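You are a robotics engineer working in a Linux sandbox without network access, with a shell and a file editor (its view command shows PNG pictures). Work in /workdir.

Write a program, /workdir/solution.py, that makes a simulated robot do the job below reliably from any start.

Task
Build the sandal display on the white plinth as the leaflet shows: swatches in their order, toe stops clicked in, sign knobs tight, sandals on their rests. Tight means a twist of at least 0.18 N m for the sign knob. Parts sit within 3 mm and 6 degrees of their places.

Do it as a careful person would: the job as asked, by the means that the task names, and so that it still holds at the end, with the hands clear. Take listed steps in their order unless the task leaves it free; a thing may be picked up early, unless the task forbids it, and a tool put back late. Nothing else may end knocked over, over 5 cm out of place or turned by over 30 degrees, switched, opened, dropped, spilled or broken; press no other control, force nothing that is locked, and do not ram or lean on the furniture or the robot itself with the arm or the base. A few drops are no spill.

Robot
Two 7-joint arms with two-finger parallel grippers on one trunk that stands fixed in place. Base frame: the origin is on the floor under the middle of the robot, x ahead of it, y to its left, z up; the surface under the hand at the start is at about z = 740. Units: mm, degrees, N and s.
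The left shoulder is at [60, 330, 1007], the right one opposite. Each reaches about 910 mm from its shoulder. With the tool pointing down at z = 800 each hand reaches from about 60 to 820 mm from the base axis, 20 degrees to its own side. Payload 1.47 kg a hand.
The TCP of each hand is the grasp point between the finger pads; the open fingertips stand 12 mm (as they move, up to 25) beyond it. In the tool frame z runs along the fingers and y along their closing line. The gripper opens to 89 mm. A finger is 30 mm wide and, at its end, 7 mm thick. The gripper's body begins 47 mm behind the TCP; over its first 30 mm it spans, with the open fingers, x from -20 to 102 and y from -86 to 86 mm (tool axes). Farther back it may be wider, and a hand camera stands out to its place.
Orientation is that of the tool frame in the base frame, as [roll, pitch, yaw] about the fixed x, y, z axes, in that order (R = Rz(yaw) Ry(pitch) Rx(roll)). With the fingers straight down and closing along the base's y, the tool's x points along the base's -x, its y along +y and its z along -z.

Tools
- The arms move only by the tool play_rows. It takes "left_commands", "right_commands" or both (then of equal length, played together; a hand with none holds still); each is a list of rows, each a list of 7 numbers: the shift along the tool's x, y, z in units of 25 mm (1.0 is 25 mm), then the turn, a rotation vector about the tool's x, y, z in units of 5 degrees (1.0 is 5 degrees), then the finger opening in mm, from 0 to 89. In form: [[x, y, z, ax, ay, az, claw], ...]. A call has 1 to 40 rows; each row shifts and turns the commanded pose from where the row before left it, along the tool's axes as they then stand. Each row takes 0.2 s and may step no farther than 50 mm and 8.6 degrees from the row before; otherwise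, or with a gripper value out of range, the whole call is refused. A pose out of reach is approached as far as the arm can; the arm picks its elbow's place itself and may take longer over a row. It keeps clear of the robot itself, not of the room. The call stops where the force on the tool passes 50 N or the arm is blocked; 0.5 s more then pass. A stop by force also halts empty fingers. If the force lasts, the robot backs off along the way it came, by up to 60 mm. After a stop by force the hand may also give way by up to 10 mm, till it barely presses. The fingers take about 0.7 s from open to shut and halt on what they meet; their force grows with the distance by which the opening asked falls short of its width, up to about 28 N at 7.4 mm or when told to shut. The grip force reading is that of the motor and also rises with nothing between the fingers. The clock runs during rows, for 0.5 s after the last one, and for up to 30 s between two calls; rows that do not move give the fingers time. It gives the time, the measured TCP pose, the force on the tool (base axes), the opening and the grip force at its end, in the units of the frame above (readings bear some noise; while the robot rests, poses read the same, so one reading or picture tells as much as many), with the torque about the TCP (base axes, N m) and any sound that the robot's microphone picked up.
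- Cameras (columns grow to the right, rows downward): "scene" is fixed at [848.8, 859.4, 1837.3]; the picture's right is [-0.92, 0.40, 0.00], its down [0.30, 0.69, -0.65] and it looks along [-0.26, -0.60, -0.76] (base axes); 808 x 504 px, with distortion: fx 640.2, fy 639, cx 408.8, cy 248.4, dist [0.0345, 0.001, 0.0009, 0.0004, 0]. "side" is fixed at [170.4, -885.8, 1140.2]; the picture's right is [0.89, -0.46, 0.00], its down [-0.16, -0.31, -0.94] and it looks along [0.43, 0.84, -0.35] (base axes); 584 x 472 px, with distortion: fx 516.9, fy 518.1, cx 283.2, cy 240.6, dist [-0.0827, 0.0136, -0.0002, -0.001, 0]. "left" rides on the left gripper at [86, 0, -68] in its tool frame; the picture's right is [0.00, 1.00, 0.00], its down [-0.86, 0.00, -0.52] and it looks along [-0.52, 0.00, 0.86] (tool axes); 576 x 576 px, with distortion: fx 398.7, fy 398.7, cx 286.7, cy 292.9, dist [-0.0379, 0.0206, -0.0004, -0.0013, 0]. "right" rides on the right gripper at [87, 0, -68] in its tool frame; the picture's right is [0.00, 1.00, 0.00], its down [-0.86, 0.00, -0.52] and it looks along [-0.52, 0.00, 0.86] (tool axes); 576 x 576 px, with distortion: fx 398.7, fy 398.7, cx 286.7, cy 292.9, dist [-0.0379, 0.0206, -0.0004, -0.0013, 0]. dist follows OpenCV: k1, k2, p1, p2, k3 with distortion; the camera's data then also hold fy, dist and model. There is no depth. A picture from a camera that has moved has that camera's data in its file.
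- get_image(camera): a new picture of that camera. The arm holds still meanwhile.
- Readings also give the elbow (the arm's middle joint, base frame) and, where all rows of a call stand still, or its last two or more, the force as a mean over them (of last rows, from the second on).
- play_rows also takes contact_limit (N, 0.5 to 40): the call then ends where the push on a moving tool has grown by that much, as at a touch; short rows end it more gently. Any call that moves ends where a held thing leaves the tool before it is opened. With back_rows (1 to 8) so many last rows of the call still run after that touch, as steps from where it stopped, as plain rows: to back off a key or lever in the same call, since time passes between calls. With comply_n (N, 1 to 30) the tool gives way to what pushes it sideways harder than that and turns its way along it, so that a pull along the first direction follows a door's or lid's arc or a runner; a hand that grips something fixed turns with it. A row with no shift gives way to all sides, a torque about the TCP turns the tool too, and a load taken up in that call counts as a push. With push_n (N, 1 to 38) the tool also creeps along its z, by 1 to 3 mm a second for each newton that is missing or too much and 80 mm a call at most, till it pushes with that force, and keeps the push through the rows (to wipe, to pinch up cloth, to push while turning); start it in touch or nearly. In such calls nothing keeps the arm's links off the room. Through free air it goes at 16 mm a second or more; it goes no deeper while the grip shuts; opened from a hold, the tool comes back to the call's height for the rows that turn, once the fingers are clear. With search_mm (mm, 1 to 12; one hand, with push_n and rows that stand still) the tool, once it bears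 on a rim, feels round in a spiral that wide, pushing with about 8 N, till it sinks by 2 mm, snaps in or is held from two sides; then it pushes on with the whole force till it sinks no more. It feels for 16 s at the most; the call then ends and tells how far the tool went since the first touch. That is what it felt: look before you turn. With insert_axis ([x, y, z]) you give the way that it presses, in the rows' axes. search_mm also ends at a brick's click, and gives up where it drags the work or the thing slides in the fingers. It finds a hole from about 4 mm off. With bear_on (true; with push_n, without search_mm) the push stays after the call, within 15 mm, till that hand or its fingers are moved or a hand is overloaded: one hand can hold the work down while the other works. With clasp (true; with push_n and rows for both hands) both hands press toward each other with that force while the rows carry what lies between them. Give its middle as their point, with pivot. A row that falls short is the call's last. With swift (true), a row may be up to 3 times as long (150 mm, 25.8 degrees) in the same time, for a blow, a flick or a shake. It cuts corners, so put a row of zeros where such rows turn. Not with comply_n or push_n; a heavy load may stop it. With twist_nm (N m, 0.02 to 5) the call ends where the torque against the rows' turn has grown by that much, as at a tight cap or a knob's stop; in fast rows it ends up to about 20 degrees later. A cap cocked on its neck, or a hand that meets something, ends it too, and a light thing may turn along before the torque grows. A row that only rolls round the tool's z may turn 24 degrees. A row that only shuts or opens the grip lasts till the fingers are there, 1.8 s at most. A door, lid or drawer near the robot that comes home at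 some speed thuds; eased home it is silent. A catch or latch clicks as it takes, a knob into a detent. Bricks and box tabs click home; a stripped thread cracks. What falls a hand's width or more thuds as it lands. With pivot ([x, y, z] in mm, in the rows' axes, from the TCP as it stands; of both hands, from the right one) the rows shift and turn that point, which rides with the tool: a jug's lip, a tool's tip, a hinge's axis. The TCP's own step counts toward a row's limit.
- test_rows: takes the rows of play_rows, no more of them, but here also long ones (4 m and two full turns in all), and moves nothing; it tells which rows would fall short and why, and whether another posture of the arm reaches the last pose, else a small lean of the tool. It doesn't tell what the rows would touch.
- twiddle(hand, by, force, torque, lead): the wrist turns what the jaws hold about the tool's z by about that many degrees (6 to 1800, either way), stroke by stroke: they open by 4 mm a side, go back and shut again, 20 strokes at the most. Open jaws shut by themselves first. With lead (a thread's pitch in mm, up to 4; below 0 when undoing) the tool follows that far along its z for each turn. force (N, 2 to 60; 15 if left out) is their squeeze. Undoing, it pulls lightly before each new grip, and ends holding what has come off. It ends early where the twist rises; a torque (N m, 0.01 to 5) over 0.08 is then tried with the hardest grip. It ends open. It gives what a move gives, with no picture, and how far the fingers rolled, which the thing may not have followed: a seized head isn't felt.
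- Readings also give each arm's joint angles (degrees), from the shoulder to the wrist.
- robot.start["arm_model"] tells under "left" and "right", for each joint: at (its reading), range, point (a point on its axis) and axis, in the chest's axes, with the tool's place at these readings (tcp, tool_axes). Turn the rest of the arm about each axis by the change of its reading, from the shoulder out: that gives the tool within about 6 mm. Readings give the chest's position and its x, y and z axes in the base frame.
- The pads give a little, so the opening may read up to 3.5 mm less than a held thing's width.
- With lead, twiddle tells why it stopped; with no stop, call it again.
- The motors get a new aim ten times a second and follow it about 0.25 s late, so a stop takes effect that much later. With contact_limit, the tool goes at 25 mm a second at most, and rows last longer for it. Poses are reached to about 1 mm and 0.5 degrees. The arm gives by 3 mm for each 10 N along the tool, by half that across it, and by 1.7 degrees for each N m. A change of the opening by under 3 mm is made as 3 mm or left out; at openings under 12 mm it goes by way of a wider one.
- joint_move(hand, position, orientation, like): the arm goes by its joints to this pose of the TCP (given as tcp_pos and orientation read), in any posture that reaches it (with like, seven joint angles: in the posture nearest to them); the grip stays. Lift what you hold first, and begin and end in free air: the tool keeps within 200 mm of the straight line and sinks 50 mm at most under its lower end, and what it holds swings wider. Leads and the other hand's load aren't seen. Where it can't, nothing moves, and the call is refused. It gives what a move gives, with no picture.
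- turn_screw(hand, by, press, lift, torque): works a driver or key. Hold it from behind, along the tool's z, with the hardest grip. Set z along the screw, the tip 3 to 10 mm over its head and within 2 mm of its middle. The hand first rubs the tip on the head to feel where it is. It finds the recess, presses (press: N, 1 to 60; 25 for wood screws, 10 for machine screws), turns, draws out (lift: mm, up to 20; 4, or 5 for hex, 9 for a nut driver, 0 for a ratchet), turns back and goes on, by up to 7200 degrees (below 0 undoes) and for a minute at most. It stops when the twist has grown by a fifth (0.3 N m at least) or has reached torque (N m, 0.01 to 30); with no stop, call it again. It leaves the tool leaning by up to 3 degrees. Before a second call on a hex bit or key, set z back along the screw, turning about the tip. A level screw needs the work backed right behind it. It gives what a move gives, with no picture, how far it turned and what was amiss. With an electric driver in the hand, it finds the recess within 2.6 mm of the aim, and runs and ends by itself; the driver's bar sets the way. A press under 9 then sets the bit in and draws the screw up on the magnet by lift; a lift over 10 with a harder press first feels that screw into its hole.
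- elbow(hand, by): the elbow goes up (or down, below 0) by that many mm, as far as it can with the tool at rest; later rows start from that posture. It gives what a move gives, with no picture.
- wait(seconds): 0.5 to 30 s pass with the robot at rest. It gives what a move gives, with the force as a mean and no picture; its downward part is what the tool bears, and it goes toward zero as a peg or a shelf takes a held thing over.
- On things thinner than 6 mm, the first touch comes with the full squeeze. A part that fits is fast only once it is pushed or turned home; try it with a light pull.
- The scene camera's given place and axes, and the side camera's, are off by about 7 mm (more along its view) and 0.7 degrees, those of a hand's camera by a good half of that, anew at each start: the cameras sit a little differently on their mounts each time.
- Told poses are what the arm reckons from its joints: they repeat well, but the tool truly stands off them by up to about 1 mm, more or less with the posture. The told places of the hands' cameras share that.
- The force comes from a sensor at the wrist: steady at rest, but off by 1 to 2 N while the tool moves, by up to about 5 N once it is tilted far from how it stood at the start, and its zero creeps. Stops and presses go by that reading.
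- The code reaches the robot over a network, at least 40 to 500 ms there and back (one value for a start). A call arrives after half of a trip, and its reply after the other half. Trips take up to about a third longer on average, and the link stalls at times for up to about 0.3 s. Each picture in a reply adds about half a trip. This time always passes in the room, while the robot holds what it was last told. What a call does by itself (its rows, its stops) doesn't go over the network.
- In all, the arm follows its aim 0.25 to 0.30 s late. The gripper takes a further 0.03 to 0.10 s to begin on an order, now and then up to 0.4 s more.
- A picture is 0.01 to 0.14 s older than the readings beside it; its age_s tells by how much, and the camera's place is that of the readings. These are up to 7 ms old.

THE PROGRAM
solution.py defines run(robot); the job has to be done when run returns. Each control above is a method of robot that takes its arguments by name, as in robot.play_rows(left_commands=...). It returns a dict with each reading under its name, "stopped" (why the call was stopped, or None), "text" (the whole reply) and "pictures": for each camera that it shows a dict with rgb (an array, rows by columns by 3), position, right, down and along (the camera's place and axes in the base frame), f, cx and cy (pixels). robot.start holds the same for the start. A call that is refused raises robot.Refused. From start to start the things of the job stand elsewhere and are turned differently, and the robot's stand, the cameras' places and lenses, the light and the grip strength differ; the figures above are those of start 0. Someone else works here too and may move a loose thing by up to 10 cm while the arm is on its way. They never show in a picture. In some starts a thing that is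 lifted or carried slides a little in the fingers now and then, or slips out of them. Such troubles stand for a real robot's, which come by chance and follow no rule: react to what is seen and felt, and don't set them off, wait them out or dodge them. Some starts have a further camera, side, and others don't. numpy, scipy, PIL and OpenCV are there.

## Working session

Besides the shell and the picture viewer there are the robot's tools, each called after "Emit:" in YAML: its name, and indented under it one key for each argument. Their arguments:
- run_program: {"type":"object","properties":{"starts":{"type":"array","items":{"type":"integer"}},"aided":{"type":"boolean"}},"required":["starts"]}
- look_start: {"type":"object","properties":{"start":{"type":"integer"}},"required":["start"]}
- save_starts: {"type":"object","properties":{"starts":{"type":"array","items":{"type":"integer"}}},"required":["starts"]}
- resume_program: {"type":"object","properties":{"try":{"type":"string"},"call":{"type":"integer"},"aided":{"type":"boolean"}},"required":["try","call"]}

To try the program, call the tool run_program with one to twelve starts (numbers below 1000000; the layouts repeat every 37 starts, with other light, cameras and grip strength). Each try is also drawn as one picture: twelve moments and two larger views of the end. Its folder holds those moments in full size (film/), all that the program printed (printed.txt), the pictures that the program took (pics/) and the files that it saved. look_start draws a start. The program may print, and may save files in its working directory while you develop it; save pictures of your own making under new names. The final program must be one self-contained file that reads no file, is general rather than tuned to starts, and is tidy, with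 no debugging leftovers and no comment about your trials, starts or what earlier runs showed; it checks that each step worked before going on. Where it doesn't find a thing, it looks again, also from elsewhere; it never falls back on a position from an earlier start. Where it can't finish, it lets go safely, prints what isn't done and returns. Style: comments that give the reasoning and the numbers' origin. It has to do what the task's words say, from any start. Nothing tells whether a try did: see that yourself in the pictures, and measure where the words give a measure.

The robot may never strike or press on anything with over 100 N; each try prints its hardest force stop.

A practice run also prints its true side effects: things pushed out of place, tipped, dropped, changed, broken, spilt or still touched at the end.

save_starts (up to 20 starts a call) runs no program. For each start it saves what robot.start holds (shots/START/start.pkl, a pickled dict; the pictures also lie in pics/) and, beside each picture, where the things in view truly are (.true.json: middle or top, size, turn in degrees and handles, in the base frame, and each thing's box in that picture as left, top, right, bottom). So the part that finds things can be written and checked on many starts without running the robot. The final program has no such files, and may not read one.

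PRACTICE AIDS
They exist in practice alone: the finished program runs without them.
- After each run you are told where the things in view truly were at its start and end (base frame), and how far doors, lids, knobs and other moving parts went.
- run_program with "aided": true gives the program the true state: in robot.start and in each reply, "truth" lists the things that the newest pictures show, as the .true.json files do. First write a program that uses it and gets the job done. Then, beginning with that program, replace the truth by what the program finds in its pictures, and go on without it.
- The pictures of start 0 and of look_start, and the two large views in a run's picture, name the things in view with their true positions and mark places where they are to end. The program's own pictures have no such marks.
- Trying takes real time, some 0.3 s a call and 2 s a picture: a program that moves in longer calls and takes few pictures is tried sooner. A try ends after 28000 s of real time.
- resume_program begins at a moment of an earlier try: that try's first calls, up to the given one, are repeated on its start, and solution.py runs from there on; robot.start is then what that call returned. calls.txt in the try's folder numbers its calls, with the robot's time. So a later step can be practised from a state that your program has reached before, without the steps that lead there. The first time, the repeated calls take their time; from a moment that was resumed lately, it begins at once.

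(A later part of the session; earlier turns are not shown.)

```bash
cd /workdir; cat src/j_builder.py src/z_run.py; cat dev/full.py
```

```text
# ----------------------------------------------------------------------------------------------
# Building: the leaflet's steps, with the two-handed press of a toe stop and the turning of a knob.
# ----------------------------------------------------------------------------------------------

SIDES = {1: 'left', -1: 'right'}
POST_HEIGHT = {1: 55.0, -1: 85.0}      # the leaflet has the short post on the left
SLOT_DEPTH = 11.0
SIGN_Z, ROD_TOP = 134.5, 205.0         # on the poles' shoulders
KNOB_Z, THREAD = 190.5, 6.0            # a knob's foot when tight, and how far it is screwed down (pitch 1 mm)
SAG = pose((-0.6, 0, 1.3), spin(Y * -5))       # a rest hangs toe down by the play of its tenon
SANDAL_X = 3.5
STOP_PROUD = 2.8                       # a toe stop's shoulder over the rest before it clicks
TIGHT = 0.24                           # N m: the 0.18 asked for, and the torque reading's scatter twice over


class Builder(Porter):
    def __init__(self, robot):
        super().__init__(robot)
        self.swatches = {colour: swatch(colour) for colour in PRINTED}
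        self.holder, self.ticket, self.sign = holder(), ticket(), sign()
        self.posts = {1: post('short post', POST_HEIGHT[1]), -1: post('long post', POST_HEIGHT[-1])}
        self.rests, self.stops, self.poles, self.knobs = (
            {side: make(f'{word} {name}') for side, word in SIDES.items()}
            for make, name in ((rest, 'shoe rest'), (stop, 'toe stop'), (pole, 'sign pole'), (knob, 'sign knob')))
        self.sandals = {side: sandal(f'{word} sandal', side) for side, word in SIDES.items()}
        groups = (self.swatches, self.posts, self.rests, self.stops, self.poles, self.knobs, self.sandals)
        self.parts = [self.holder, self.ticket, self.sign] + [part for group in groups for part in group.values()]
        self.order = []

    def steps(self):
        """The leaflet's steps in their order, as words and what does them."""
        steps = [('finding the plinth and the parts, and reading the leaflet', self.take_stock)]
        steps += [(f'swatch {k + 1} of 5', functools.partial(self.set_swatch, k)) for k in range(len(WELLS))]
        steps += [('ticket holder', self.set_holder), ('ticket', self.set_ticket)]
        for words, work in (('post', self.set_post), ('shoe rest', self.set_rest), ('toe stop', self.set_stop),
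                            ('sign pole', self.set_pole), ('sign', None), ('sign knob', self.set_knob),
                            ('sandal', self.set_sandal)):
            steps += [(f'{word} {words}', functools.partial(work, side)) for side, word in SIDES.items()] if work else [
                (words, self.set_sign)]
        return steps

    def take_stock(self):
        views = self.find_kit()
        # These come standing in their racks; each is looked at before it is gripped.
        racked = [(self.ticket, pose((-144.5, 406, -13), spin(Y * 4)))]
        for side in SIDES:
            racked += [(self.posts[side], pose((20, side * RACK_Y, -14))), (self.poles[side], pose((75, side * RACK_Y, -14))),
                       (self.stops[side], pose((-35, side * RACK_Y, 6))),
                       (self.rests[side], pose((-9.9, side * PEG_Y, -3), spin(Y * -3.5)))]
        for part, T in racked:
            part.pose, part.sure = self.kit @ T, True
        for group in ([*self.sandals.values(), self.sign],
                      [part for part in self.swatches.values() if part.colour != 'black'],
                      [self.holder, self.swatches['black'], *self.knobs.values()]):
            self.spot(group, views)
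        leftward = [0 if part.pose is None else part.pose[1, 3] - self.kit[1, 3] for part in self.knobs.values()]
        if leftward[0] < leftward[1]:
            self.knobs[1].pose, self.knobs[-1].pose = self.knobs[-1].pose, self.knobs[1].pose
        self.unseen = self.unseen[:0]
        self.order = self.read_leaflet()

    def on_plinth(self, part, x, y, z, depth, **options):
        return Place(self.kit @ pose((x, y, z)) @ part.alike(), depth, **options)

    def set_swatch(self, k):
        part = self.swatches[self.order[k]]
        self.bring(part, self.on_plinth(part, *WELLS[k], -SEAT_DEPTH, SEAT_DEPTH))

    def set_holder(self):
        self.bring(self.holder, self.on_plinth(self.holder, *RECESS, -SEAT_DEPTH, SEAT_DEPTH, fine=True))

    def set_ticket(self):
        """It keeps its print toward the robot, as it has in its stand.

        The slot's play would let it lean by 7 degrees. Put against one rim with a slight lean that
        way, it has its foot on the same side and stays within half of that."""
        leaning = pose((0, 0, 26 - SLOT_DEPTH), spin(Y * 2))
        self.holder.pose = max(self.holder.pose @ self.holder.alike(), key=lambda T: T[:3, 0] @ self.kit[:3, 0])
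        self.bring(self.ticket, Place(leaning[None], SLOT_DEPTH, self.holder, settles=pose(R=spin(Y * -2)), nudge=0.8 * X))

    def set_post(self, side):
        self.bring(self.posts[side], self.on_plinth(self.posts[side], 0, side * POST_Y, 0, 22.5))

    def rest_place(self, side):
        return self.on_plinth(self.rests[side], 0, side * POST_Y, POST_HEIGHT[side], 18, settles=SAG)

    def set_rest(self, side):
        self.rests[side].play = (0.5, 0.5, 0.3, 0.7, 0.7, 5)
        self.bring(self.rests[side], self.rest_place(side))

    def set_stop(self, side):
        part, base, snaps = self.stops[side], self.rests[side], self.link.snaps
        loose = Place(pose(TOE_HOLE + Z * STOP_PROUD) @ part.alike(), 8.5 - STOP_PROUD, base, wobbly=True)
        for _ in range(3):
            self.bring(part, loose)
            if self.link.snaps == snaps:
                self.click(part, base, self.rest_place(side).goals()[0])
            if self.link.snaps > snaps:
                self.square(base, self.rest_place(side))
                part.pose = base.pose @ pose(TOE_HOLE)
                return
            part.sure = False
        raise Trouble(f'the {part.name} does not click in')

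    def fingertip_poses(self, arm, point, normal, leans, obstacles):
        """Poses in which the shut fingers touch a point of a face with their lowest edge, the easiest first."""
        rolls, leans = np.reshape(np.meshgrid(np.arange(-165, 166, 15), leans), (2, -1))
        axes = tool_axes(arm.bearing(point) + rolls, leans)
        tips = oblong(15, 7, fingertip(0)) @ np.swapaxes(axes, 1, 2)
        heights = tips @ normal
        touching = heights < heights.min(1, keepdims=True) + 2
        contact = (tips * touching[..., None]).sum(1) / touching.sum(1, keepdims=True)
        tools = pose(point - contact + normal * (contact @ normal - heights.min(1))[:, None], axes)
        gaps, strain = np.transpose([arm.room(shifted(tools, Z * up), hand_boxes(0), obstacles) for up in (8, APPROACH)], (1, 0, 2))
        cost = np.where(gaps.min(0) > 4, 10 * strain.max(0) + 0.1 * np.abs(leans) + np.abs(rolls) / 60, np.inf)
        return [(cost[k], tools[k]) for k in np.argsort(cost) if np.isfinite(cost[k])]

    def pressing_poses(self, stop_top, heel, normal, without):
        """Which arm presses and which holds down, and their poses: the easiest pairs that keep clear of each other."""
        pairs, around = [], self.surroundings(without)
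        for presser in self.arms:
            helper = self.other(presser)
            for cost, tool in self.fingertip_poses(presser, stop_top, Z, (0,), around)[:10]:
                taken = grown(np.vstack([presser.body(shifted(tool, Z * up), hand_boxes(0)) for up in (0, 30)]), 20)
                for more, other in self.fingertip_poses(helper, heel, normal, (0, 15, 25, 35, -15, -25), np.vstack([around, taken]))[:2]:
                    pairs.append((cost + more, presser, tool, helper, other))
        return [pair[1:] for pair in sorted(pairs, key=lambda pair: pair[0])]

    def click(self, part, base, level):
        """Press a toe stop home. The toe hangs free, so the other hand holds the heel down meanwhile."""
        level = pose(level[:3, 3], spin(Z * yaw_of(base.pose)))
        top, heel = apply(level, [TOE_HOLE + Z * (24 + STOP_PROUD), (90, 0, rest_top(90))])
        normal = level[:3, :3] @ spin(Y * -REST_SLOPE) @ Z
        for presser, tool, helper, other in self.pressing_poses(top, heel, normal, [part, base])[:8]:
            try:
                self.use(presser)
                self.go(presser, shifted(tool, Z * 30), 0.0)
                self.go(helper, shifted(other, Z * 30), 0.0)
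                break
            except Trouble as trouble:
                log('  click poses', trouble)  #DEV
        else:
            raise Trouble(f'the hands find no room to press the {part.name} in')
        hands, homes = (presser, helper), [shifted(tool, Z * 1.5), other]
        helper.straight_to(other, mm=2.5)
        helper.settle(other)
        presser.straight_to(homes[0], mm=6, contact_limit=TOUCH)
        presser.settle(pose((*tool[:2, 3], presser.tool()[2, 3]), tool[:3, :3]))
        zeros, aimed, snaps = [arm.read('contact_force')[2] for arm in hands], np.zeros((2, 3)), self.link.snaps

        def both(shifts, count):
            rows = {f'{arm.name}_commands': arm.shift_rows(by, np.linalg.norm(by) / count * 1.001)[:count] + arm.still(2)
                    for arm, by in zip(hands, shifts)}
            return self.link.call('play_rows', **rows)['stopped']

        # Each arm gives by about 0.6 mm for each newton, and sideways too. The steps make up for
        # that, so that the rest stays level. The robot would break off at 50 N.
        for _ in range(24):
            forces = [arm.read('contact_force')[2] - zero for arm, zero in zip(hands, zeros)]
            if self.link.snaps > snaps or forces[0] > 39:
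                log('  press', np.round(forces, 1), [(arm.tool() - home)[:3, 3] for arm, home in zip(hands, homes)], self.link.snaps - snaps, presser.width())  #DEV
                break
            shifts = 0.7 * np.array([(home - arm.tool())[:3, 3] for arm, home in zip(hands, homes)])
            shifts[0, 2] = -2.5
            shifts[1, 2] = np.clip(shifts[1, 2] - 2.0 * (forces[0] > 1.5), -4, 1) * (forces[1] < 42)
            aimed += shifts
            if both(shifts, 2):
                aimed[:] = 0
                break
        both(-aimed + [Z * 4, Z * 0.01], 8)
        presser.straight_to(shifted(tool, Z * 30))
        helper.shift(Z * 14, mm=2)
        helper.straight_to(shifted(other, Z * 30))
        self.park(helper)

    def square(self, part, place):
        """Turn a rest straight on its post, if need be, by shutting the fingers on it."""
        for _ in range(3):
            points = apply(part.pose, [(-130, 0, 5), (0, 0, 26), (90, 0, 42)])
            arm = self.use(self.nearer(part.middle()))
            if not self.confirm(part, self.look(arm, points, 290, from_new_side([], 0), [part]), part.play):
                raise Trouble(f'the {part.name} is no longer on its post')
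            askew = wrap(yaw_of(part.pose) - yaw_of(self.kit))
            log('askew', askew, truth_error(part))  #DEV
            if abs(askew) < 1.2:
                return
            seen, part.pose = part.pose, place.goals()[0] @ place.settles
            errand = self.plan(part, Place(part.pose[None]))
            if not errand:
                part.pose = seen
                break
            tool = part.pose @ errand.grip.tool
            errand.arm.follow(errand.way, errand.opening)
            errand.arm.straight_to(tool, mm=6, contact_limit=6)
            errand.arm.settle(tool)
            errand.arm.grip(0)
            errand.arm.grip(errand.opening)
            self.withdraw(errand.arm)
        if not place.has(part):
            raise Trouble(f'the {part.name} stays askew')

    def set_pole(self, side):
        self.bring(self.poles[side], self.on_plinth(self.poles[side], POLE_X, side * POLE_Y, 0, 27, wobbly=True))

    def set_sign(self):
        self.sign.play = (1.5, 1.5, 0.2, 0.2, 1, 0.7)
        self.bring(self.sign, self.on_plinth(self.sign, POLE_X, 0, SIGN_Z, ROD_TOP - SIGN_Z, wobbly=True))

    def set_knob(self, side):
        part = self.knobs[side]
        end = np.sign(self.sign.pose[:3, 1] @ self.kit[:3, 1]) * side * POLE_Y
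        loose = pose((0, end, KNOB_Z + THREAD - SIGN_Z)) @ part.alike()
        self.bring(part, Place(loose, ROD_TOP - KNOB_Z - THREAD, self.sign, wobbly=True, fine=True))
        self.tighten(part)

    def stroke_for(self, part):
        """An arm over a knob, and the stroke that it has: the tool's pose at its start, and its angle.

        Where the knob is too far for an upright hand, the hand leans and circles round it."""
        foot, obstacles = part.pose[:3, 3], self.surroundings([part, self.sign])
        rolls = np.arange(160, -161, -8)
        for lean, arm in itertools.product((0, 10, 20, 30, 38), sorted(self.arms, key=lambda a: abs(a.shoulder[1] - foot[1]))):
            axes = tool_axes(arm.bearing(foot) + rolls, lean)
            tools = pose(foot + Z * (4.5 + 15 * np.sin(np.radians(lean))) - fingertip(27) * axes[..., 2], axes)
            posture = Posture(arm.shoulder, tools)
            free = arm.room(shifted(tools, Z * -THREAD), hand_boxes(27, 37), obstacles)[0] > 1.8
            free &= (posture.stretch < 632) & (np.abs(posture.roll) < 165)
            runs = [list(run) for good, run in itertools.groupby(range(len(rolls)), free.__getitem__) if good]
            run = max(runs, key=len, default=[])
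            while len(run) > 11:
                way = self.way_to(self.use(arm), backed(tools[run[0]], APPROACH), 37.0)
                if way and arm.reaches(way + [Stance.near(tools[k], way[-1].heading + rolls[k] - rolls[run[0]]) for k in run[::3] + run[-1:]]):
                    arm.follow(way, 37.0)
                    log('stroke', arm.name, lean, rolls[run[0]], rolls[run[-1]])  #DEV
                    return arm, tools[run[0]], float(rolls[run[0]] - rolls[run[-1]])
                run = run[2:-2]
        raise Trouble(f'no hand can turn the {part.name}')

    def tighten(self, part):
        """Screw a knob down, stroke by stroke, and then ease it on till the wrist feels it tight."""
        arm, start, stroke = self.stroke_for(part)
        before = part.pose
        if not self.confirm(part, self.snap(arm), (2, 2, 0.3, 0.2, 0.2, 1)):
            raise Trouble(f'the {part.name} is no longer on its rod')
        centre, start = part.pose[:3, 3], shifted(start, (part.pose - before)[:3, 3] * (1, 1, 0))

        def turn(degrees, per_row, still=1, **options):
            here, count = arm.tool(), max(1, int(np.ceil(abs(degrees) / per_row)))
            poses = np.array([turned(here, spin(Z * degrees * k / count), centre) for k in range(1, count + 1)])
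            return arm.play(rows_through(here, poses, arm.opening) + arm.still(still), **options)

        def twist():
            return (arm.read('ft_torque') + np.cross(arm.tool()[:3, 3] - centre, arm.read('contact_force')) / 1000)[2]

        def gone():
            return heading - arm.stance().heading

        arm.straight_to(start, mm=6, contact_limit=6)
        heading, total, felt = arm.stance().heading, 0.0, []

        def tight():
            """Two readings show it, or the pads have been slipping for a while at a lesser twist that will do."""
            return len(felt) > 1 and (np.mean(felt[-2:]) > TIGHT or np.sum(np.array(felt) > TIGHT - 0.04) > 14)

        while not tight() and total < 360 * (THREAD + 3):
            arm.settle(shifted(start, Z * -min(total / 360, THREAD)), 0.6)
            arm.play(arm.still(3))
            zero = twist()
            arm.grip(0)
            if not -4 < arm.width() - 27 < 2:
                break
            seated = bool(felt) or bool(turn(-stroke, ROW_DEGREES, twist_nm=0.1)['stopped'])
            log('  stroke', round(total), round(gone()), round(twist() - zero, 3), arm.read('contact_force'), (arm.tool() - start)[:3, 3], seated)  #DEV
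            while seated and not tight() and gone() < stroke - 4:
                turn(-4, 4, still=3)
                felt.append(twist() - zero)
            log('  ease', round(gone()), np.round(np.array(felt) * 100).astype(int).tolist()) if seated else 0  #DEV
            if np.max(felt, initial=0) < 0.08:
                felt = []                      # something else had stopped the stroke
            total += gone()
            arm.grip(37)
            if not tight():
                turn(gone(), 24, swift=True)
        arm.grip(37)
        self.withdraw(arm)
        part.pose = shifted(part.pose, Z * -THREAD)
        if not tight():
            raise Trouble(f'the {part.name} does not get tight')

    def set_sandal(self, side):
        """The leaflet's plan has the middle of the sandal over the post."""
        on_slope = pose((SANDAL_X, 0, rest_top(SANDAL_X)), spin(Y * -REST_SLOPE))
        self.bring(self.sandals[side], Place(on_slope[None], base=self.rests[side]))

    def clear_hands(self):
        for work in [self.recover] + [functools.partial(self.park, arm) for arm in self.arms]:
            try:
                work()
            except Trouble as trouble:
                print(f'While taking the hands away: {trouble}.')


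def run(robot):
    builder = Builder(robot)
    steps = builder.steps()
    try:
        while steps:
            steps[0][1]()
            steps.pop(0)
    except Trouble as trouble:
        print(f'Stopped: {trouble}. Not done: {", ".join(words for words, _ in steps)}.')
    else:
        print('The sandal display is built.')
    builder.clear_hands()


# ---- development harness ----
import pickle, io, time, base64, traceback, zlib
np.set_printoptions(suppress=True, precision=1, linewidth=250, legacy='1.25')
DEV = dict(calls=0, t=0, views=[], shows=[], truth={}, states={}, builder=None)
LOGF = open('log.txt', 'w')
def log(*a):
    print('%4d %4.0f' % (DEV['calls'], DEV['t']), *[round(float(x), 2) if isinstance(x, (float, np.floating)) else x for x in a], file=LOGF, flush=True)
class Counting:
    def __init__(self, robot): self.r, self.start, self.Refused = robot, robot.start, robot.Refused
    def __getattr__(self, name):
        def call(**k):
            DEV['calls'] += 1
            reply = getattr(self.r, name)(**k)
            DEV['t'] = reply.get('t', DEV['t'])
            if name == 'test_rows' and 'fall short' in reply['text']: log('    test_rows:', reply['text'][:150].replace('\n', ' ').replace('hand would fall short',''))
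            return reply
        return call
def trace(name, arguments, reply):
    extra = [x for x in reply['text'].split('\n') if x and not x.startswith(('t:', 'left_', 'right_', 'chest', 'stops so far', 'stopped')) and 'joints allow' not in x]
    stopped = reply.get('stopped')
    if stopped and 'changed by as much' in stopped: stopped = None
    if name != 'get_image' and (stopped or extra): log('    >', name, (stopped or '')[:200], [x[:160] for x in extra])
    if reply.get('truth') is not None and name == 'get_image': DEV['truth'] = reply['truth']
def keep(view, arm, bench):
    DEV['views'].append(dict(call=DEV['calls'], hand=arm.name, told=view.told, told_tool=view.told_tool, opening=view.opening, focal=view.focal, centre=view.centre, dist=view.dist, others=view.others, truth=DEV['truth']))
def show(part, T, view, bench, text):
    m = Match(part.shape, T, view, (), 2); size = 260
    uv = view.project(apply(T, part.shape.vertices)); uv = np.clip(uv, -50, 626); c = (uv.min(0) + uv.max(0)) / 2; r = min(np.ptp(uv, axis=0).max() / 2 + 35, 320); s = size / (2 * r)
    M = np.array([[s, 0, size / 2 - s * c[0]], [0, s, size / 2 - s * c[1]]])
    im = cv2.warpAffine(((view.rgb / 255.) ** 0.7 * 255).astype(np.uint8), M, (size, size), flags=cv2.INTER_CUBIC)
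    for p, st, o in zip(m.pixels, m.strength, m.offset):
        q = M[:, :2] @ p + M[:, 2]; good = st * np.exp(-.5 * (o / 1.2) ** 2) > 0.35
        cv2.circle(im, (int(q[0] * 8), int(q[1] * 8)), 7, (0, 255, 0) if good else (255, 0, 255), -1, cv2.LINE_AA, 3)
    for k, t in enumerate(('%d %s' % (DEV['calls'], part.name), text)): cv2.putText(im, t, (3, 13 + 14 * k), 0, 0.45, (255, 255, 0), 1)
    DEV['shows'].append((DEV['calls'], part.name, text, cv2.imencode('.jpg', im[..., ::-1])[1].tobytes()))
def truth_error(part, T=None):
    T = part.pose if T is None else T
    if T is None or not DEV['truth']: return ''
    key = part.name.split()[-1]; c = corners(part.shape.boxes).reshape(-1, 3); p = apply(T, (c.min(0) + c.max(0)) / 2)
    near = [t for t in DEV['truth'] if key in t['name']]
    if not near: return ''
    t = min(near, key=lambda t: np.linalg.norm(p - t['centre']))
    return '{err %s tilt %.0f/%.0f yaw %.0f/%.0f}' % (p - t['centre'], angle(T[:3, 2], Z), t['tilt'], yaw_of(T), t['yaw'])
def state_of(b):
    return dict(kit=b.kit, leaflet=b.leaflet, unseen=b.unseen, order=b.order, seats=[dict(a.seat.__dict__) for a in b.arms], openings=[a.opening for a in b.arms],
                parts={p.name: {k: v for k, v in p.__dict__.items() if k in ('pose', 'sure', 'lost_at', 'play', 'home')} for p in b.parts}, call=DEV['calls'])
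RESUME = None
LAST = None
def run(robot):
    t0 = time.process_time(); first = 0; state = None
    if RESUME:
        first, state, start = pickle.loads(zlib.decompress(base64.b64decode(RESUME))); DEV['calls'] = state['call']
        for k, v in start.items(): robot.start.setdefault(k, v)
    DEV['start'] = {k: v for k, v in robot.start.items() if k not in ('pictures', 'truth', 'text')}
    b = DEV['builder'] = Builder(Counting(robot)); steps = b.steps(); result = 'DONE'
    if state:
        b.kit, b.leaflet, b.unseen, b.order = state['kit'], state['leaflet'], state['unseen'], state['order']
        for a, s, o in zip(b.arms, state['seats'], state['openings']): a.seat.__dict__.update(s); a.opening = o
        for p in b.parts: p.__dict__.update(state['parts'][p.name])
    try:
        for k, (words, work) in list(enumerate(steps))[first:LAST]:
            DEV['states'][k] = pickle.loads(pickle.dumps(state_of(b))); log('=====', k, words)
            work()
        DEV['states'][k + 1] = state_of(b)
        if LAST is None: b.clear_hands()
    except Exception as e:
        result = 'FAILED at %d %s: %r' % (k, words, e); log(traceback.format_exc())
    DEV['final'] = state_of(b); DEV.pop('builder')
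    pickle.dump(DEV, open('data.pkl', 'wb'))
    print(result, 'cpu %.0f t %.0f calls %d' % (time.process_time() - t0, DEV['t'], DEV['calls']))
# practice drops: DROPS maps a part's name to the number of carried rows after which the fingers open
DROPS = {}
_play = Arm.play
def dropping_play(arm, rows, **options):
    name = arm.part.name if arm.part else None
    if name in DROPS and not options and np.abs(np.array(rows)[:, :6]).sum() > 0:
        if DROPS[name] < len(rows):
            k = DROPS.pop(name); wide = min(arm.span + 22, 89)
            rows = rows[:k] + [[*r[:6], wide] for r in rows[k:k + 2]] + [[0] * 6 + [wide]] * 2 + [[0] * 7] * 3
            reply = _play(arm, rows); log('DROPPED', name, apply(inverse(DEV['builder'].kit), apply(arm.tool() @ arm.held, arm.part.shape.middle)))
            return dict(reply, stopped='the held thing left the tool')
        DROPS[name] -= len(rows)
    return _play(arm, rows, **options)
Arm.play = dropping_play
```

```bash
cd /workdir; cat src/f_parts.py
```

```text
# ----------------------------------------------------------------------------------------------
# The parts: how each can lie, how it can be gripped, and how it is found.
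# ----------------------------------------------------------------------------------------------


class Grip:
    """A tool pose in a part's frame, the width between the pads, and a cost in seconds.

    The hand may close in rolled a little to one side; the pads then tip the part square to them."""

    def __init__(self, tool, width, cost, roll=0.0):
        self.tool, self.width, self.cost = tool, width, cost
        self.closing_in = turned(tool, spin(X * roll), apply(tool, Z * (fingertip(width) - 5)))


def grips(width, patch, tips, angles, frame=np.eye(4), cost=0.0):
    """Grips that close along a frame's y on a patch, given by its half width along x and its range along z.

    tips are the x and the z that the middle of the fingertips' edge may have. At angle 0 the
    fingers come down the frame's z. Only what lies 2 mm inside the pads' rim counts as held."""
    x, z = np.meshgrid(np.linspace(-patch[0], patch[0], 9), np.linspace(*patch[1], 25))
    points, out = np.c_[x.ravel(), np.zeros(x.size), z.ravel()], []
    for turn, x, z in itertools.product(angles, *tips):
        axes = tool_axes(0, turn)
        across, _, along = ((points - (x, 0, z)) @ axes).T
        share = np.mean((np.abs(across) < 13) & (along < -2) & (along > -36))
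        if share > 0.15:
            tool = frame @ pose((x, 0, z) - fingertip(width) * axes[:, 2], axes)
            out.append(Grip(tool, width, cost + 0.08 * abs(turn) + 0.15 * abs(x) + 3 * max(0.45 / share - 1, 0) ** 2))
    return out


def both_ways(width, patch, tips, angles, frame, cost=0.0):
    """The same grips with the camera on either side."""
    return [grip for turn in (0, 180) for grip in grips(width, patch, tips, angles, frame @ pose(R=spin(Z * turn)), cost)]


def clear_grips(holds, shape):
    """Those of some equally wide grips to which the hand can come without running into the part itself."""
    tools, hand = np.array([grip.tool for grip in holds]), hand_boxes(holds[0].width + 6)
    gaps = np.min([clearance(moved(hand, backed(tools, mm)), shape.boxes) for mm in (0, 20)], axis=0)
    return [grip for grip, gap in zip(holds, gaps) if gap > 0.5]


def flipped(shape, turn):
    """The motion that turns a part about the middle of its main box."""
    return turned(np.eye(4), spin(turn), shape.boxes[0, 0])


class Part:
    def __init__(self, name, shape, colour, holds, lies, turns=1, doubles=(), proof=0.38):
        """lies are the turns that lay it down from upright. It is alike in so many turns about
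        its z (24 stands for a round part), and nearly alike when turned into one of its doubles.
        It counts as seen where the pictures bear out the share proof of its edges."""
        self.name, self.shape, self.colour, self.turns, self.proof = name, shape, colour, turns, proof
        self.grips = [grip for width in {grip.width for grip in holds}
                      for grip in clear_grips([grip for grip in holds if grip.width == width], shape)]
        self.lies = [spin(turn) for turn in lies]
        self.doubles = [flipped(shape, turn) for turn in doubles]
        self.stands = shape.size.max() < 60 and shape.size.min() > 19      # by itself, on a flat top
        self.straight = shape.boxes[0, 1].max() > 25                       # has long, straight edges
        self.play = (0.5, 0.5, 0.1, 0.1, 0.1, 1)       # how far it can shift and turn in its seat
        self.pose = None
        self.sure = False                      # whether it has been seen there from close by
        self.lost_at = None                    # where to begin a search
        self.seats = []                        # poses that it may have slid back into when it fell

    def boxes(self):
        return moved(self.shape.boxes, self.pose)

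    def middle(self):
        return apply(self.pose, self.shape.middle)

    def alike(self):
        return pose(R=spin(np.arange(self.turns)[:, None] * Z * 360 / self.turns))

    def miss(self, target):
        """How far it is from a pose: mm at its middle, and degrees."""
        off = np.linalg.norm(self.middle() - apply(target, self.shape.middle))
        if self.turns == 24:
            return off, angle(self.pose[:3, 2], target[:3, 2])
        return off, np.linalg.norm(spin_of((inverse(self.pose) @ target @ self.alike())[:, :3, :3]), axis=1).min()

    def tilt(self):
        return angle(self.pose[:3, 2], Z)

    def lose(self, at):
        self.pose, self.sure, self.lost_at = None, False, at

    def evidence(self, T, views, obstacles):
        """Pixels of edge that speak for a pose, less those that are missing.

        Each view is fitted by itself, so that the cameras' own small errors do not count."""
        total = 0.0
        for view in views:
            own = fit(self.shape, T, [view], obstacles, (2, 2, 2, 4, 4, 4), (4, 3, 2, 2))[0]
            match = Match(self.shape, own, view, grown(obstacles, -0.8), 2)
            total += match.support(width=0.7) - 0.35 * match.length.sum()
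            if self.name == 'sign':
                total += 500 * lettering(own, view, obstacles)
        return total


def lettering(T, view, obstacles):
    """Correlation of the sign's face with the ink of its words, which both faces bear alike."""
    ink = np.array(list('16545627844326645652002863237524736857620155563773353666459636664694496443795862'), float)
    face = np.sign(apply(inverse(T), view.eye)[0])
    y, z = np.meshgrid(np.linspace(-98.75, 98.75, len(ink)) * face, np.arange(20, 37, 2))
    points = apply(T, np.stack([np.full(y.shape, 7 * face), y, z], -1))
    shown = view.shows(points[4], obstacles)
    if shown.sum() < 40 or abs(unit(view.eye - points[4, 40]) @ T[:3, 0]) < 0.3:
        return 0.0
    return np.corrcoef(view.sample(view.picture(), view.project(points))[..., 0].mean(0)[shown], ink[shown])[0, 1]


UP, OVER = (0, 0, 0), (0, 180, 0)
ACROSS = pose(R=spin(Z * 90))
SLANTS = (0, 10, -10, 20, -20, 30, -30, 38, -38, 45, -45, 55, -55)
ALL_ROUND = SLANTS + (180,) + tuple(sign * turn for turn in (5, 15, 70, 90, 102, 112, 125, 135, 145) for sign in (1, -1))
OFF_CENTRE = (0, 6, -6, 10.5, -10.5)


def rolled(width, patch, height):
    """Grips for a round part so close to a pole that the hand must lean past it sideways."""
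    return [Grip(grip.tool, width, grip.cost + 10, roll) for roll in (10, -10)
            for grip in grips(width, patch, ((11.5, -11.5), (height,)), (0, 5, -5, 10, -10))]


def end_to_end(height):
    """Grips on the two ends of a round part that lies on its side; they serve to fetch it nearer."""
    return grips(height, (5, (-5, 5)), ((0, 8, -8), (-9, -5)), (0,), pose((0, 0, height / 2), spin(X * 90)), 6)


def swatch(colour):
    side = (0, (1.3, 19.5))
    holds = grips(26, side, (OFF_CENTRE, (6, 10, 12.7, 14.5)), ALL_ROUND) + rolled(26, side, 11) + end_to_end(24)
    return Part(f'{colour} swatch', swatch_shape(colour), colour, holds, [UP, (0, 27, 0), (0, 90, 0)], 24, [OVER])


def holder():
    patch, tips = (12, (0, 26)), (OFF_CENTRE, (6, 10.5, 13, 17))
    holds = grips(24, patch, tips, ALL_ROUND, ACROSS) + grips(50, patch, tips, ALL_ROUND, cost=1.5)
    holds += [grip for turn in (0, 180) for grip in both_ways(
        26, (13, (-12, 12)), ((0,), (-8, -3)), SLANTS[:9], pose((0, 0, 13), spin(Z * turn) @ spin(Y * 90)) @ ACROSS, 6)]
    return Part('ticket holder', holder_shape(), 'black', holds, [UP, (0, 90, 0), (90, 0, 0)], 2,
                [(0, 90, 0), (0, 180, 0), (0, 270, 0)])


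def ticket():
    holds = both_ways(2, (13, (28, 42)), ((0,), (26,)), SLANTS[:7], ACROSS)
    return Part('ticket', ticket_shape(), 'yellow', holds, [(0, 90, 0)])


def post(name, height):
    holds = grips(16, (8, (height - 20, height)), ((0, 5, -5), (height - 20, height - 14)), SLANTS + (65, -65))
    return Part(name, post_shape(height), None, holds, [], 4, [OVER])


def rest(name):
    holds = [grip for x, cost in ((7, 0), (-20, 2), (30, 2)) for grip in both_ways(
        54, (13, (-8, 0)), ((0,), (-11,)), SLANTS[:9], pose((x, 0, rest_top(x))), cost)]
    return Part(name, rest_shape(), 'brown', holds, [(0, -1, 0), (0, 20, 0)])


def stop(name):
    holds = grips(12.7, (0, (0, 21.5)), ((0, 6, -6), (7, 11, 14)), SLANTS + (65, -65))
    return Part(name, stop_shape(), 'brass', holds, [(0, 90, 0)], 24, [OVER])


def pole(name):
    holds = [grip for z, cost in ((110, 0), (85, 2)) for grip in grips(
        12, (6, (z, z + 20)), ((0, 6, -6), (z,)), SLANTS[5:] + (65, -65), cost=cost)]
    return Part(name, pole_shape(), None, holds, [], 4, [OVER])


def sign():
    """It is taken by its faces, or by its long edges where it lies flat."""
    holds = []
    for y in (0, 25, -25, 50, -50, 75, -75):
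        holds += grips(14, (13, (34, 56)), ((0,), (32, 38, 44)), SLANTS + (50, -50, 62, -62), pose((0, y, 0)) @ ACROSS,
                       (y / 30) ** 2)
        holds += both_ways(56, (13, (-7, 7)), ((0,), (-4, 0)), SLANTS[:9], pose((0, y, 28), spin(Y * 90)) @ ACROSS,
                           15 + (y / 30) ** 2)
    return Part('sign', sign_shape(), 'teal', holds, [UP, (0, 90, 0)], 2, [OVER])


def knob(name):
    rim = (0, (6, 20))
    holds = grips(27, rim, (OFF_CENTRE, (6.5, 10, 13)), ALL_ROUND) + rolled(27, rim, 9) + end_to_end(20)
    return Part(name, knob_shape(), 'black', holds, [UP, (0, 45, 0), (0, 90, 0), OVER], 24, proof=0.27)


def sandal(name, side):
    holds = both_ways(51, (13, (0, 14)), ((0,), (3, 7)), SLANTS[:9], sandal_waist(side))
    return Part(name, sandal_shape(side), 'tan', holds, [UP])


def guesses(part, views, kit, area, count, heights):
    """Resting poses, at these heights over the table, whose footprints cover the part's colour in the views."""
    cell = 3.0
    x, y = np.meshgrid(np.arange(*area[0], cell), np.arange(*area[1], cell), indexing='ij')
    floor, found = floor_height(x, y), []
    compact = part.shape.size.max() < 60
    for lie, height in itertools.product(part.lies, heights):
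        body = (corners(part.shape.boxes).reshape(-1, 3) - part.shape.middle) @ lie.T
        points = apply(kit, np.stack([x, y, floor + height - body[:, 2].min()], -1))
        votes, seen = np.zeros(x.shape, np.float32), np.full(x.shape, 0.3, np.float32)
        for view in views:
            shown = view.shows(points.reshape(-1, 3)).reshape(x.shape)
            votes += view.sample(view.colour(part.colour), view.project(points)) * shown
            seen += shown
        votes /= seen
        for yaw in range(0, 360 // part.turns if abs(lie[2, 2]) > 0.999 else 360, 45 if compact else 10):
            reach = int(np.linalg.norm(body[:, :2], axis=1).max() / cell) + 5
            outline = (body @ spin(Z * yaw).T)[:, 1::-1] / cell + reach
            inside = np.zeros((2 * reach + 1,) * 2, np.uint8)
            cv2.fillConvexPoly(inside, cv2.convexHull(outline.round().astype(np.int32)), 1)
            around = cv2.dilate(inside, np.ones((7, 7))) - inside
            kernel = inside / inside.sum() - 0.6 * around / around.sum()
            score = cv2.filter2D(votes, -1, kernel, borderType=cv2.BORDER_CONSTANT)
            for _ in range(count):
                i, j = np.unravel_index(score.argmax(), score.shape)
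                found.append((score[i, j], pose(points[i, j], kit[:3, :3] @ spin(Z * yaw) @ lie) @ pose(-part.shape.middle)))
                score[np.hypot(x - x[i, j], y - y[i, j]) < 28] = 0
    found.sort(key=lambda entry: -entry[0])
    return [T for score, T in found[:(250 if compact else 14) * count] if score > max(0.1, 0.35 * found[0][0])]


def straight_edges(views, colour, shortest, longest):
    """The two ends of each straight edge in space that at least three of the views agree on."""
    finder, rays, found = cv2.createLineSegmentDetector(), [], [np.zeros((0, 2, 3))]
    for view in views:
        images = [view.rgb[..., 0], view.rgb[..., 2]] + ([view.colour(colour) * 90] if colour else [])
        ends = [finder.detect(image.astype(np.uint8))[0] for image in images]
        ends = np.vstack([lines for lines in ends if lines is not None]).reshape(-1, 2, 2)
        ends = ends[(np.linalg.norm(ends[:, 0] - ends[:, 1], axis=1) > 18)
                    & (view.sample(view.news, np.linspace(ends[:, 0], ends[:, 1], 9)).mean(0) > 0.5)]
        rays.append(view.rays(ends).reshape(-1, 2, 3))

    def overlap(ends, view, segments):
        """How much of each edge and each segment coincide along the segment, as the view has them."""
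        toward = unit(ends - view.eye) - segments[:, None, 0]
        along = segments[:, 1] - segments[:, 0]
        low, high = np.moveaxis(np.sort((toward * along[:, None]).sum(-1) / (along ** 2).sum(1)[:, None], axis=-1), -1, 0)
        return (np.minimum(high, 1) - np.maximum(low, 0)) / (np.maximum(high, 1) - np.minimum(low, 0))

    planes = [unit(np.cross(ends[:, 0], ends[:, 1])) for ends in rays]
    for a, b in itertools.combinations(range(len(views)), 2):
        depth = ((views[b].eye - views[a].eye) @ planes[b].T)[:, None] / np.einsum('nek,mk->nme', rays[a], planes[b])
        ends = views[a].eye + depth[..., None] * rays[a][:, None]
        length = np.linalg.norm(ends[..., 0, :] - ends[..., 1, :], axis=-1)
        ends = ends[(length > shortest) & (length < longest) & (depth.min(-1) > 60) & (depth.max(-1) < 800)
                    & (np.abs(planes[a] @ planes[b].T) < 0.99) & (overlap(ends, views[b], rays[b]) > 0.45)]
        agreed = np.zeros(len(ends), bool)
        for c in set(range(len(views))) - {a, b}:
            off = np.abs(unit(ends - views[c].eye) @ planes[c].T).max(1) * views[c].focal[0]
            agreed |= ((off < 6) & (overlap(ends[:, None], views[c], rays[c]) > 0.25)).any(1)
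        found.append(ends[agreed])
    return np.vstack(found)


def poses_on_edges(part, views, kit, area):
    """Poses, however tilted, that lay a long edge of the part's main box on a straight edge in the views."""
    middle, half, *axes = part.shape.boxes[0]
    frame = pose(middle, np.roll(axes, 2 - half.argmax(), axis=0).T)           # its z runs along the long edges
    across, length = np.roll(half, 2 - half.argmax())[:2], 2 * half.max()
    edges = straight_edges(views, part.colour, 0.35 * length, 1.15 * length)
    x, y, z = apply(inverse(kit), edges.mean(1)).T
    edges = edges[(x > area[0][0]) & (x < area[0][1]) & (y > area[1][0]) & (y < area[1][1]) & (z < 200)]
    along = np.vstack([edges[:, 1] - edges[:, 0], edges[:, 0] - edges[:, 1]])
    level = unit(np.cross(Z, along) + 1e-6 * Y)
    lines = pose(np.tile(edges.mean(1), (2, 1)), np.stack([np.cross(level, unit(along)), level, unit(along)], -1))
    spare = np.maximum(length - np.linalg.norm(along, axis=1), 0)[:, None] / 2 * Z
    return np.concatenate([lines @ pose(R=spin(Z * roll)) @ pose((*(across * corner), 0) + end * spare) @ inverse(frame)
                           for roll in range(0, 360 // part.turns, 30) for end in (1, -1)
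                           for corner in itertools.product((1, -1), repeat=2)])


def poses_on_end(kit, area):
    """A bar that drops foot first may stay standing anywhere."""
    x, y, yaw = np.mgrid[area[0][0]:area[0][1]:4, area[1][0]:area[1][1]:4, 0:90:30].reshape(3, -1)
    return kit @ pose(np.c_[x, y, floor_height(x, y)], spin(yaw[:, None] * Z))


def likeliest(part, poses, views, obstacles):
    """Of many poses, a few distinct ones whose edges run most like the pictures' edges there."""
    shape, score = part.shape, np.zeros(len(poses))
    points, steps = (values[shape.sharp][::max(1, shape.sharp.sum() // 70)] for values in (shape.points, shape.steps))
    for view in views:
        blue = np.log(view.picture()[..., 2] + 20)
        gx, gy = cv2.Sobel(blue, -1, 1, 0), cv2.Sobel(blue, -1, 0, 1)
        # Directions at twice their angle, so that an edge counts alike whichever side is the brighter.
        grain = np.dstack([gy * gy - gx * gx, -2 * gx * gy]) / (np.hypot(gx, gy) + 0.3)[..., None] ** 2
        grain = cv2.GaussianBlur(grain, (0, 0), 2) * (view.news * view.open)[..., None]
        grain[[0, -1]] = grain[:, [0, -1]] = 0
        for at in range(0, len(poses), 3000):
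            some = poses[at:at + 3000]
            here, ahead, inner = (view.project(p @ np.swapaxes(some[:, :3, :3], 1, 2) + some[:, None, :3, 3])
                                  for p in (points, points + steps, 0.7 * points + 0.3 * shape.middle))
            u, v = np.moveaxis(unit(ahead - here), -1, 0)
            score[at:at + 3000] += (view.sample(grain, here) * np.dstack([u * u - v * v, 2 * u * v])).sum(2).mean(1)
            if part.colour:
                score[at:at + 3000] += 0.5 * view.sample(view.colour(part.colour), inner).mean(1)
    poses, kept = poses[np.argsort(-score)[:6000]], []
    poses = poses[clearance(moved(grown(shape.boxes, -4), poses), obstacles, 1) > 0]
    while len(poses) and len(kept) < 45:
        kept.append(poses[0])
        apart = (poses - poses[0])[:, :3] @ np.c_[shape.vertices, np.ones(len(shape.vertices))].T
        poses = poses[np.abs(apart).max((1, 2)) > 7]
    return kept


def sightings(part, views, kit, obstacles, area, count, fallen=False):
    """Distinct places where the part may be, as (share of its edges found, pose), the best first.

    A fallen part may lean on anything, or sit in a seat again; that search needs discounted views."""
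    def fitted(T, reaches):
        point = apply(T, part.shape.middle)
        near = sorted((view for view in views if view.shows(point[None])[0]),
                      key=lambda view: np.linalg.norm(view.eye - point))[:4]
        if not near:
            return 0.0, T
        scale = max(1.0, 350 / np.linalg.norm(near[0].eye - point))
        T, share, length = fit(part.shape, T, near, obstacles, ANY_POSE if fallen else (20, 20, 3, 12, 12, 20),
                               (scale * reaches[0],) + reaches)
        # Little of an outline proves little, and nothing stands in the table or hangs in the air.
        low = apply(inverse(kit) @ T, part.shape.vertices)
        over = (low[:, 2] - floor_height(low[:, 0], low[:, 1])).min()
        share *= min(1.0, length / 200) * ramp(over, -12, -3) * (1.0 if fallen else ramp(over, 45, 25))
        if fallen:
            share *= ramp(clearance(moved(part.shape.boxes, T)[None], obstacles)[0], 14, 6)
            share *= ramp(np.mean([view.shows(apply(T, part.shape.points)).mean() for view in near]), 0.3, 0.7)
        return share, T

    def distinct(entries, each):
        kept = []
        for share, T in sorted(entries, key=lambda entry: -entry[0]):
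            point = apply(T, part.shape.middle)
            if share > 0.15 and sum(np.linalg.norm(apply(other, part.shape.middle) - point) < 15 for _, other in kept) < each:
                kept.append((share, T))
        return kept

    poses = guesses(part, views, kit, area, count, (0, 18, 36) if fallen else (0,)) if part.colour else []
    if fallen:
        poses += part.seats
        if part.straight:
            poses += likeliest(part, poses_on_edges(part, views, kit, area), views, obstacles)
        if part.straight and not part.colour:
            poses += likeliest(part, poses_on_end(kit, area), views, obstacles)[:15]
    rough = distinct([fitted(T, (7, 3)) for T in poses], 4)
    return distinct([fitted(T, (3, 2, 2)) for _, T in rough[:6 * count]], 1)
```

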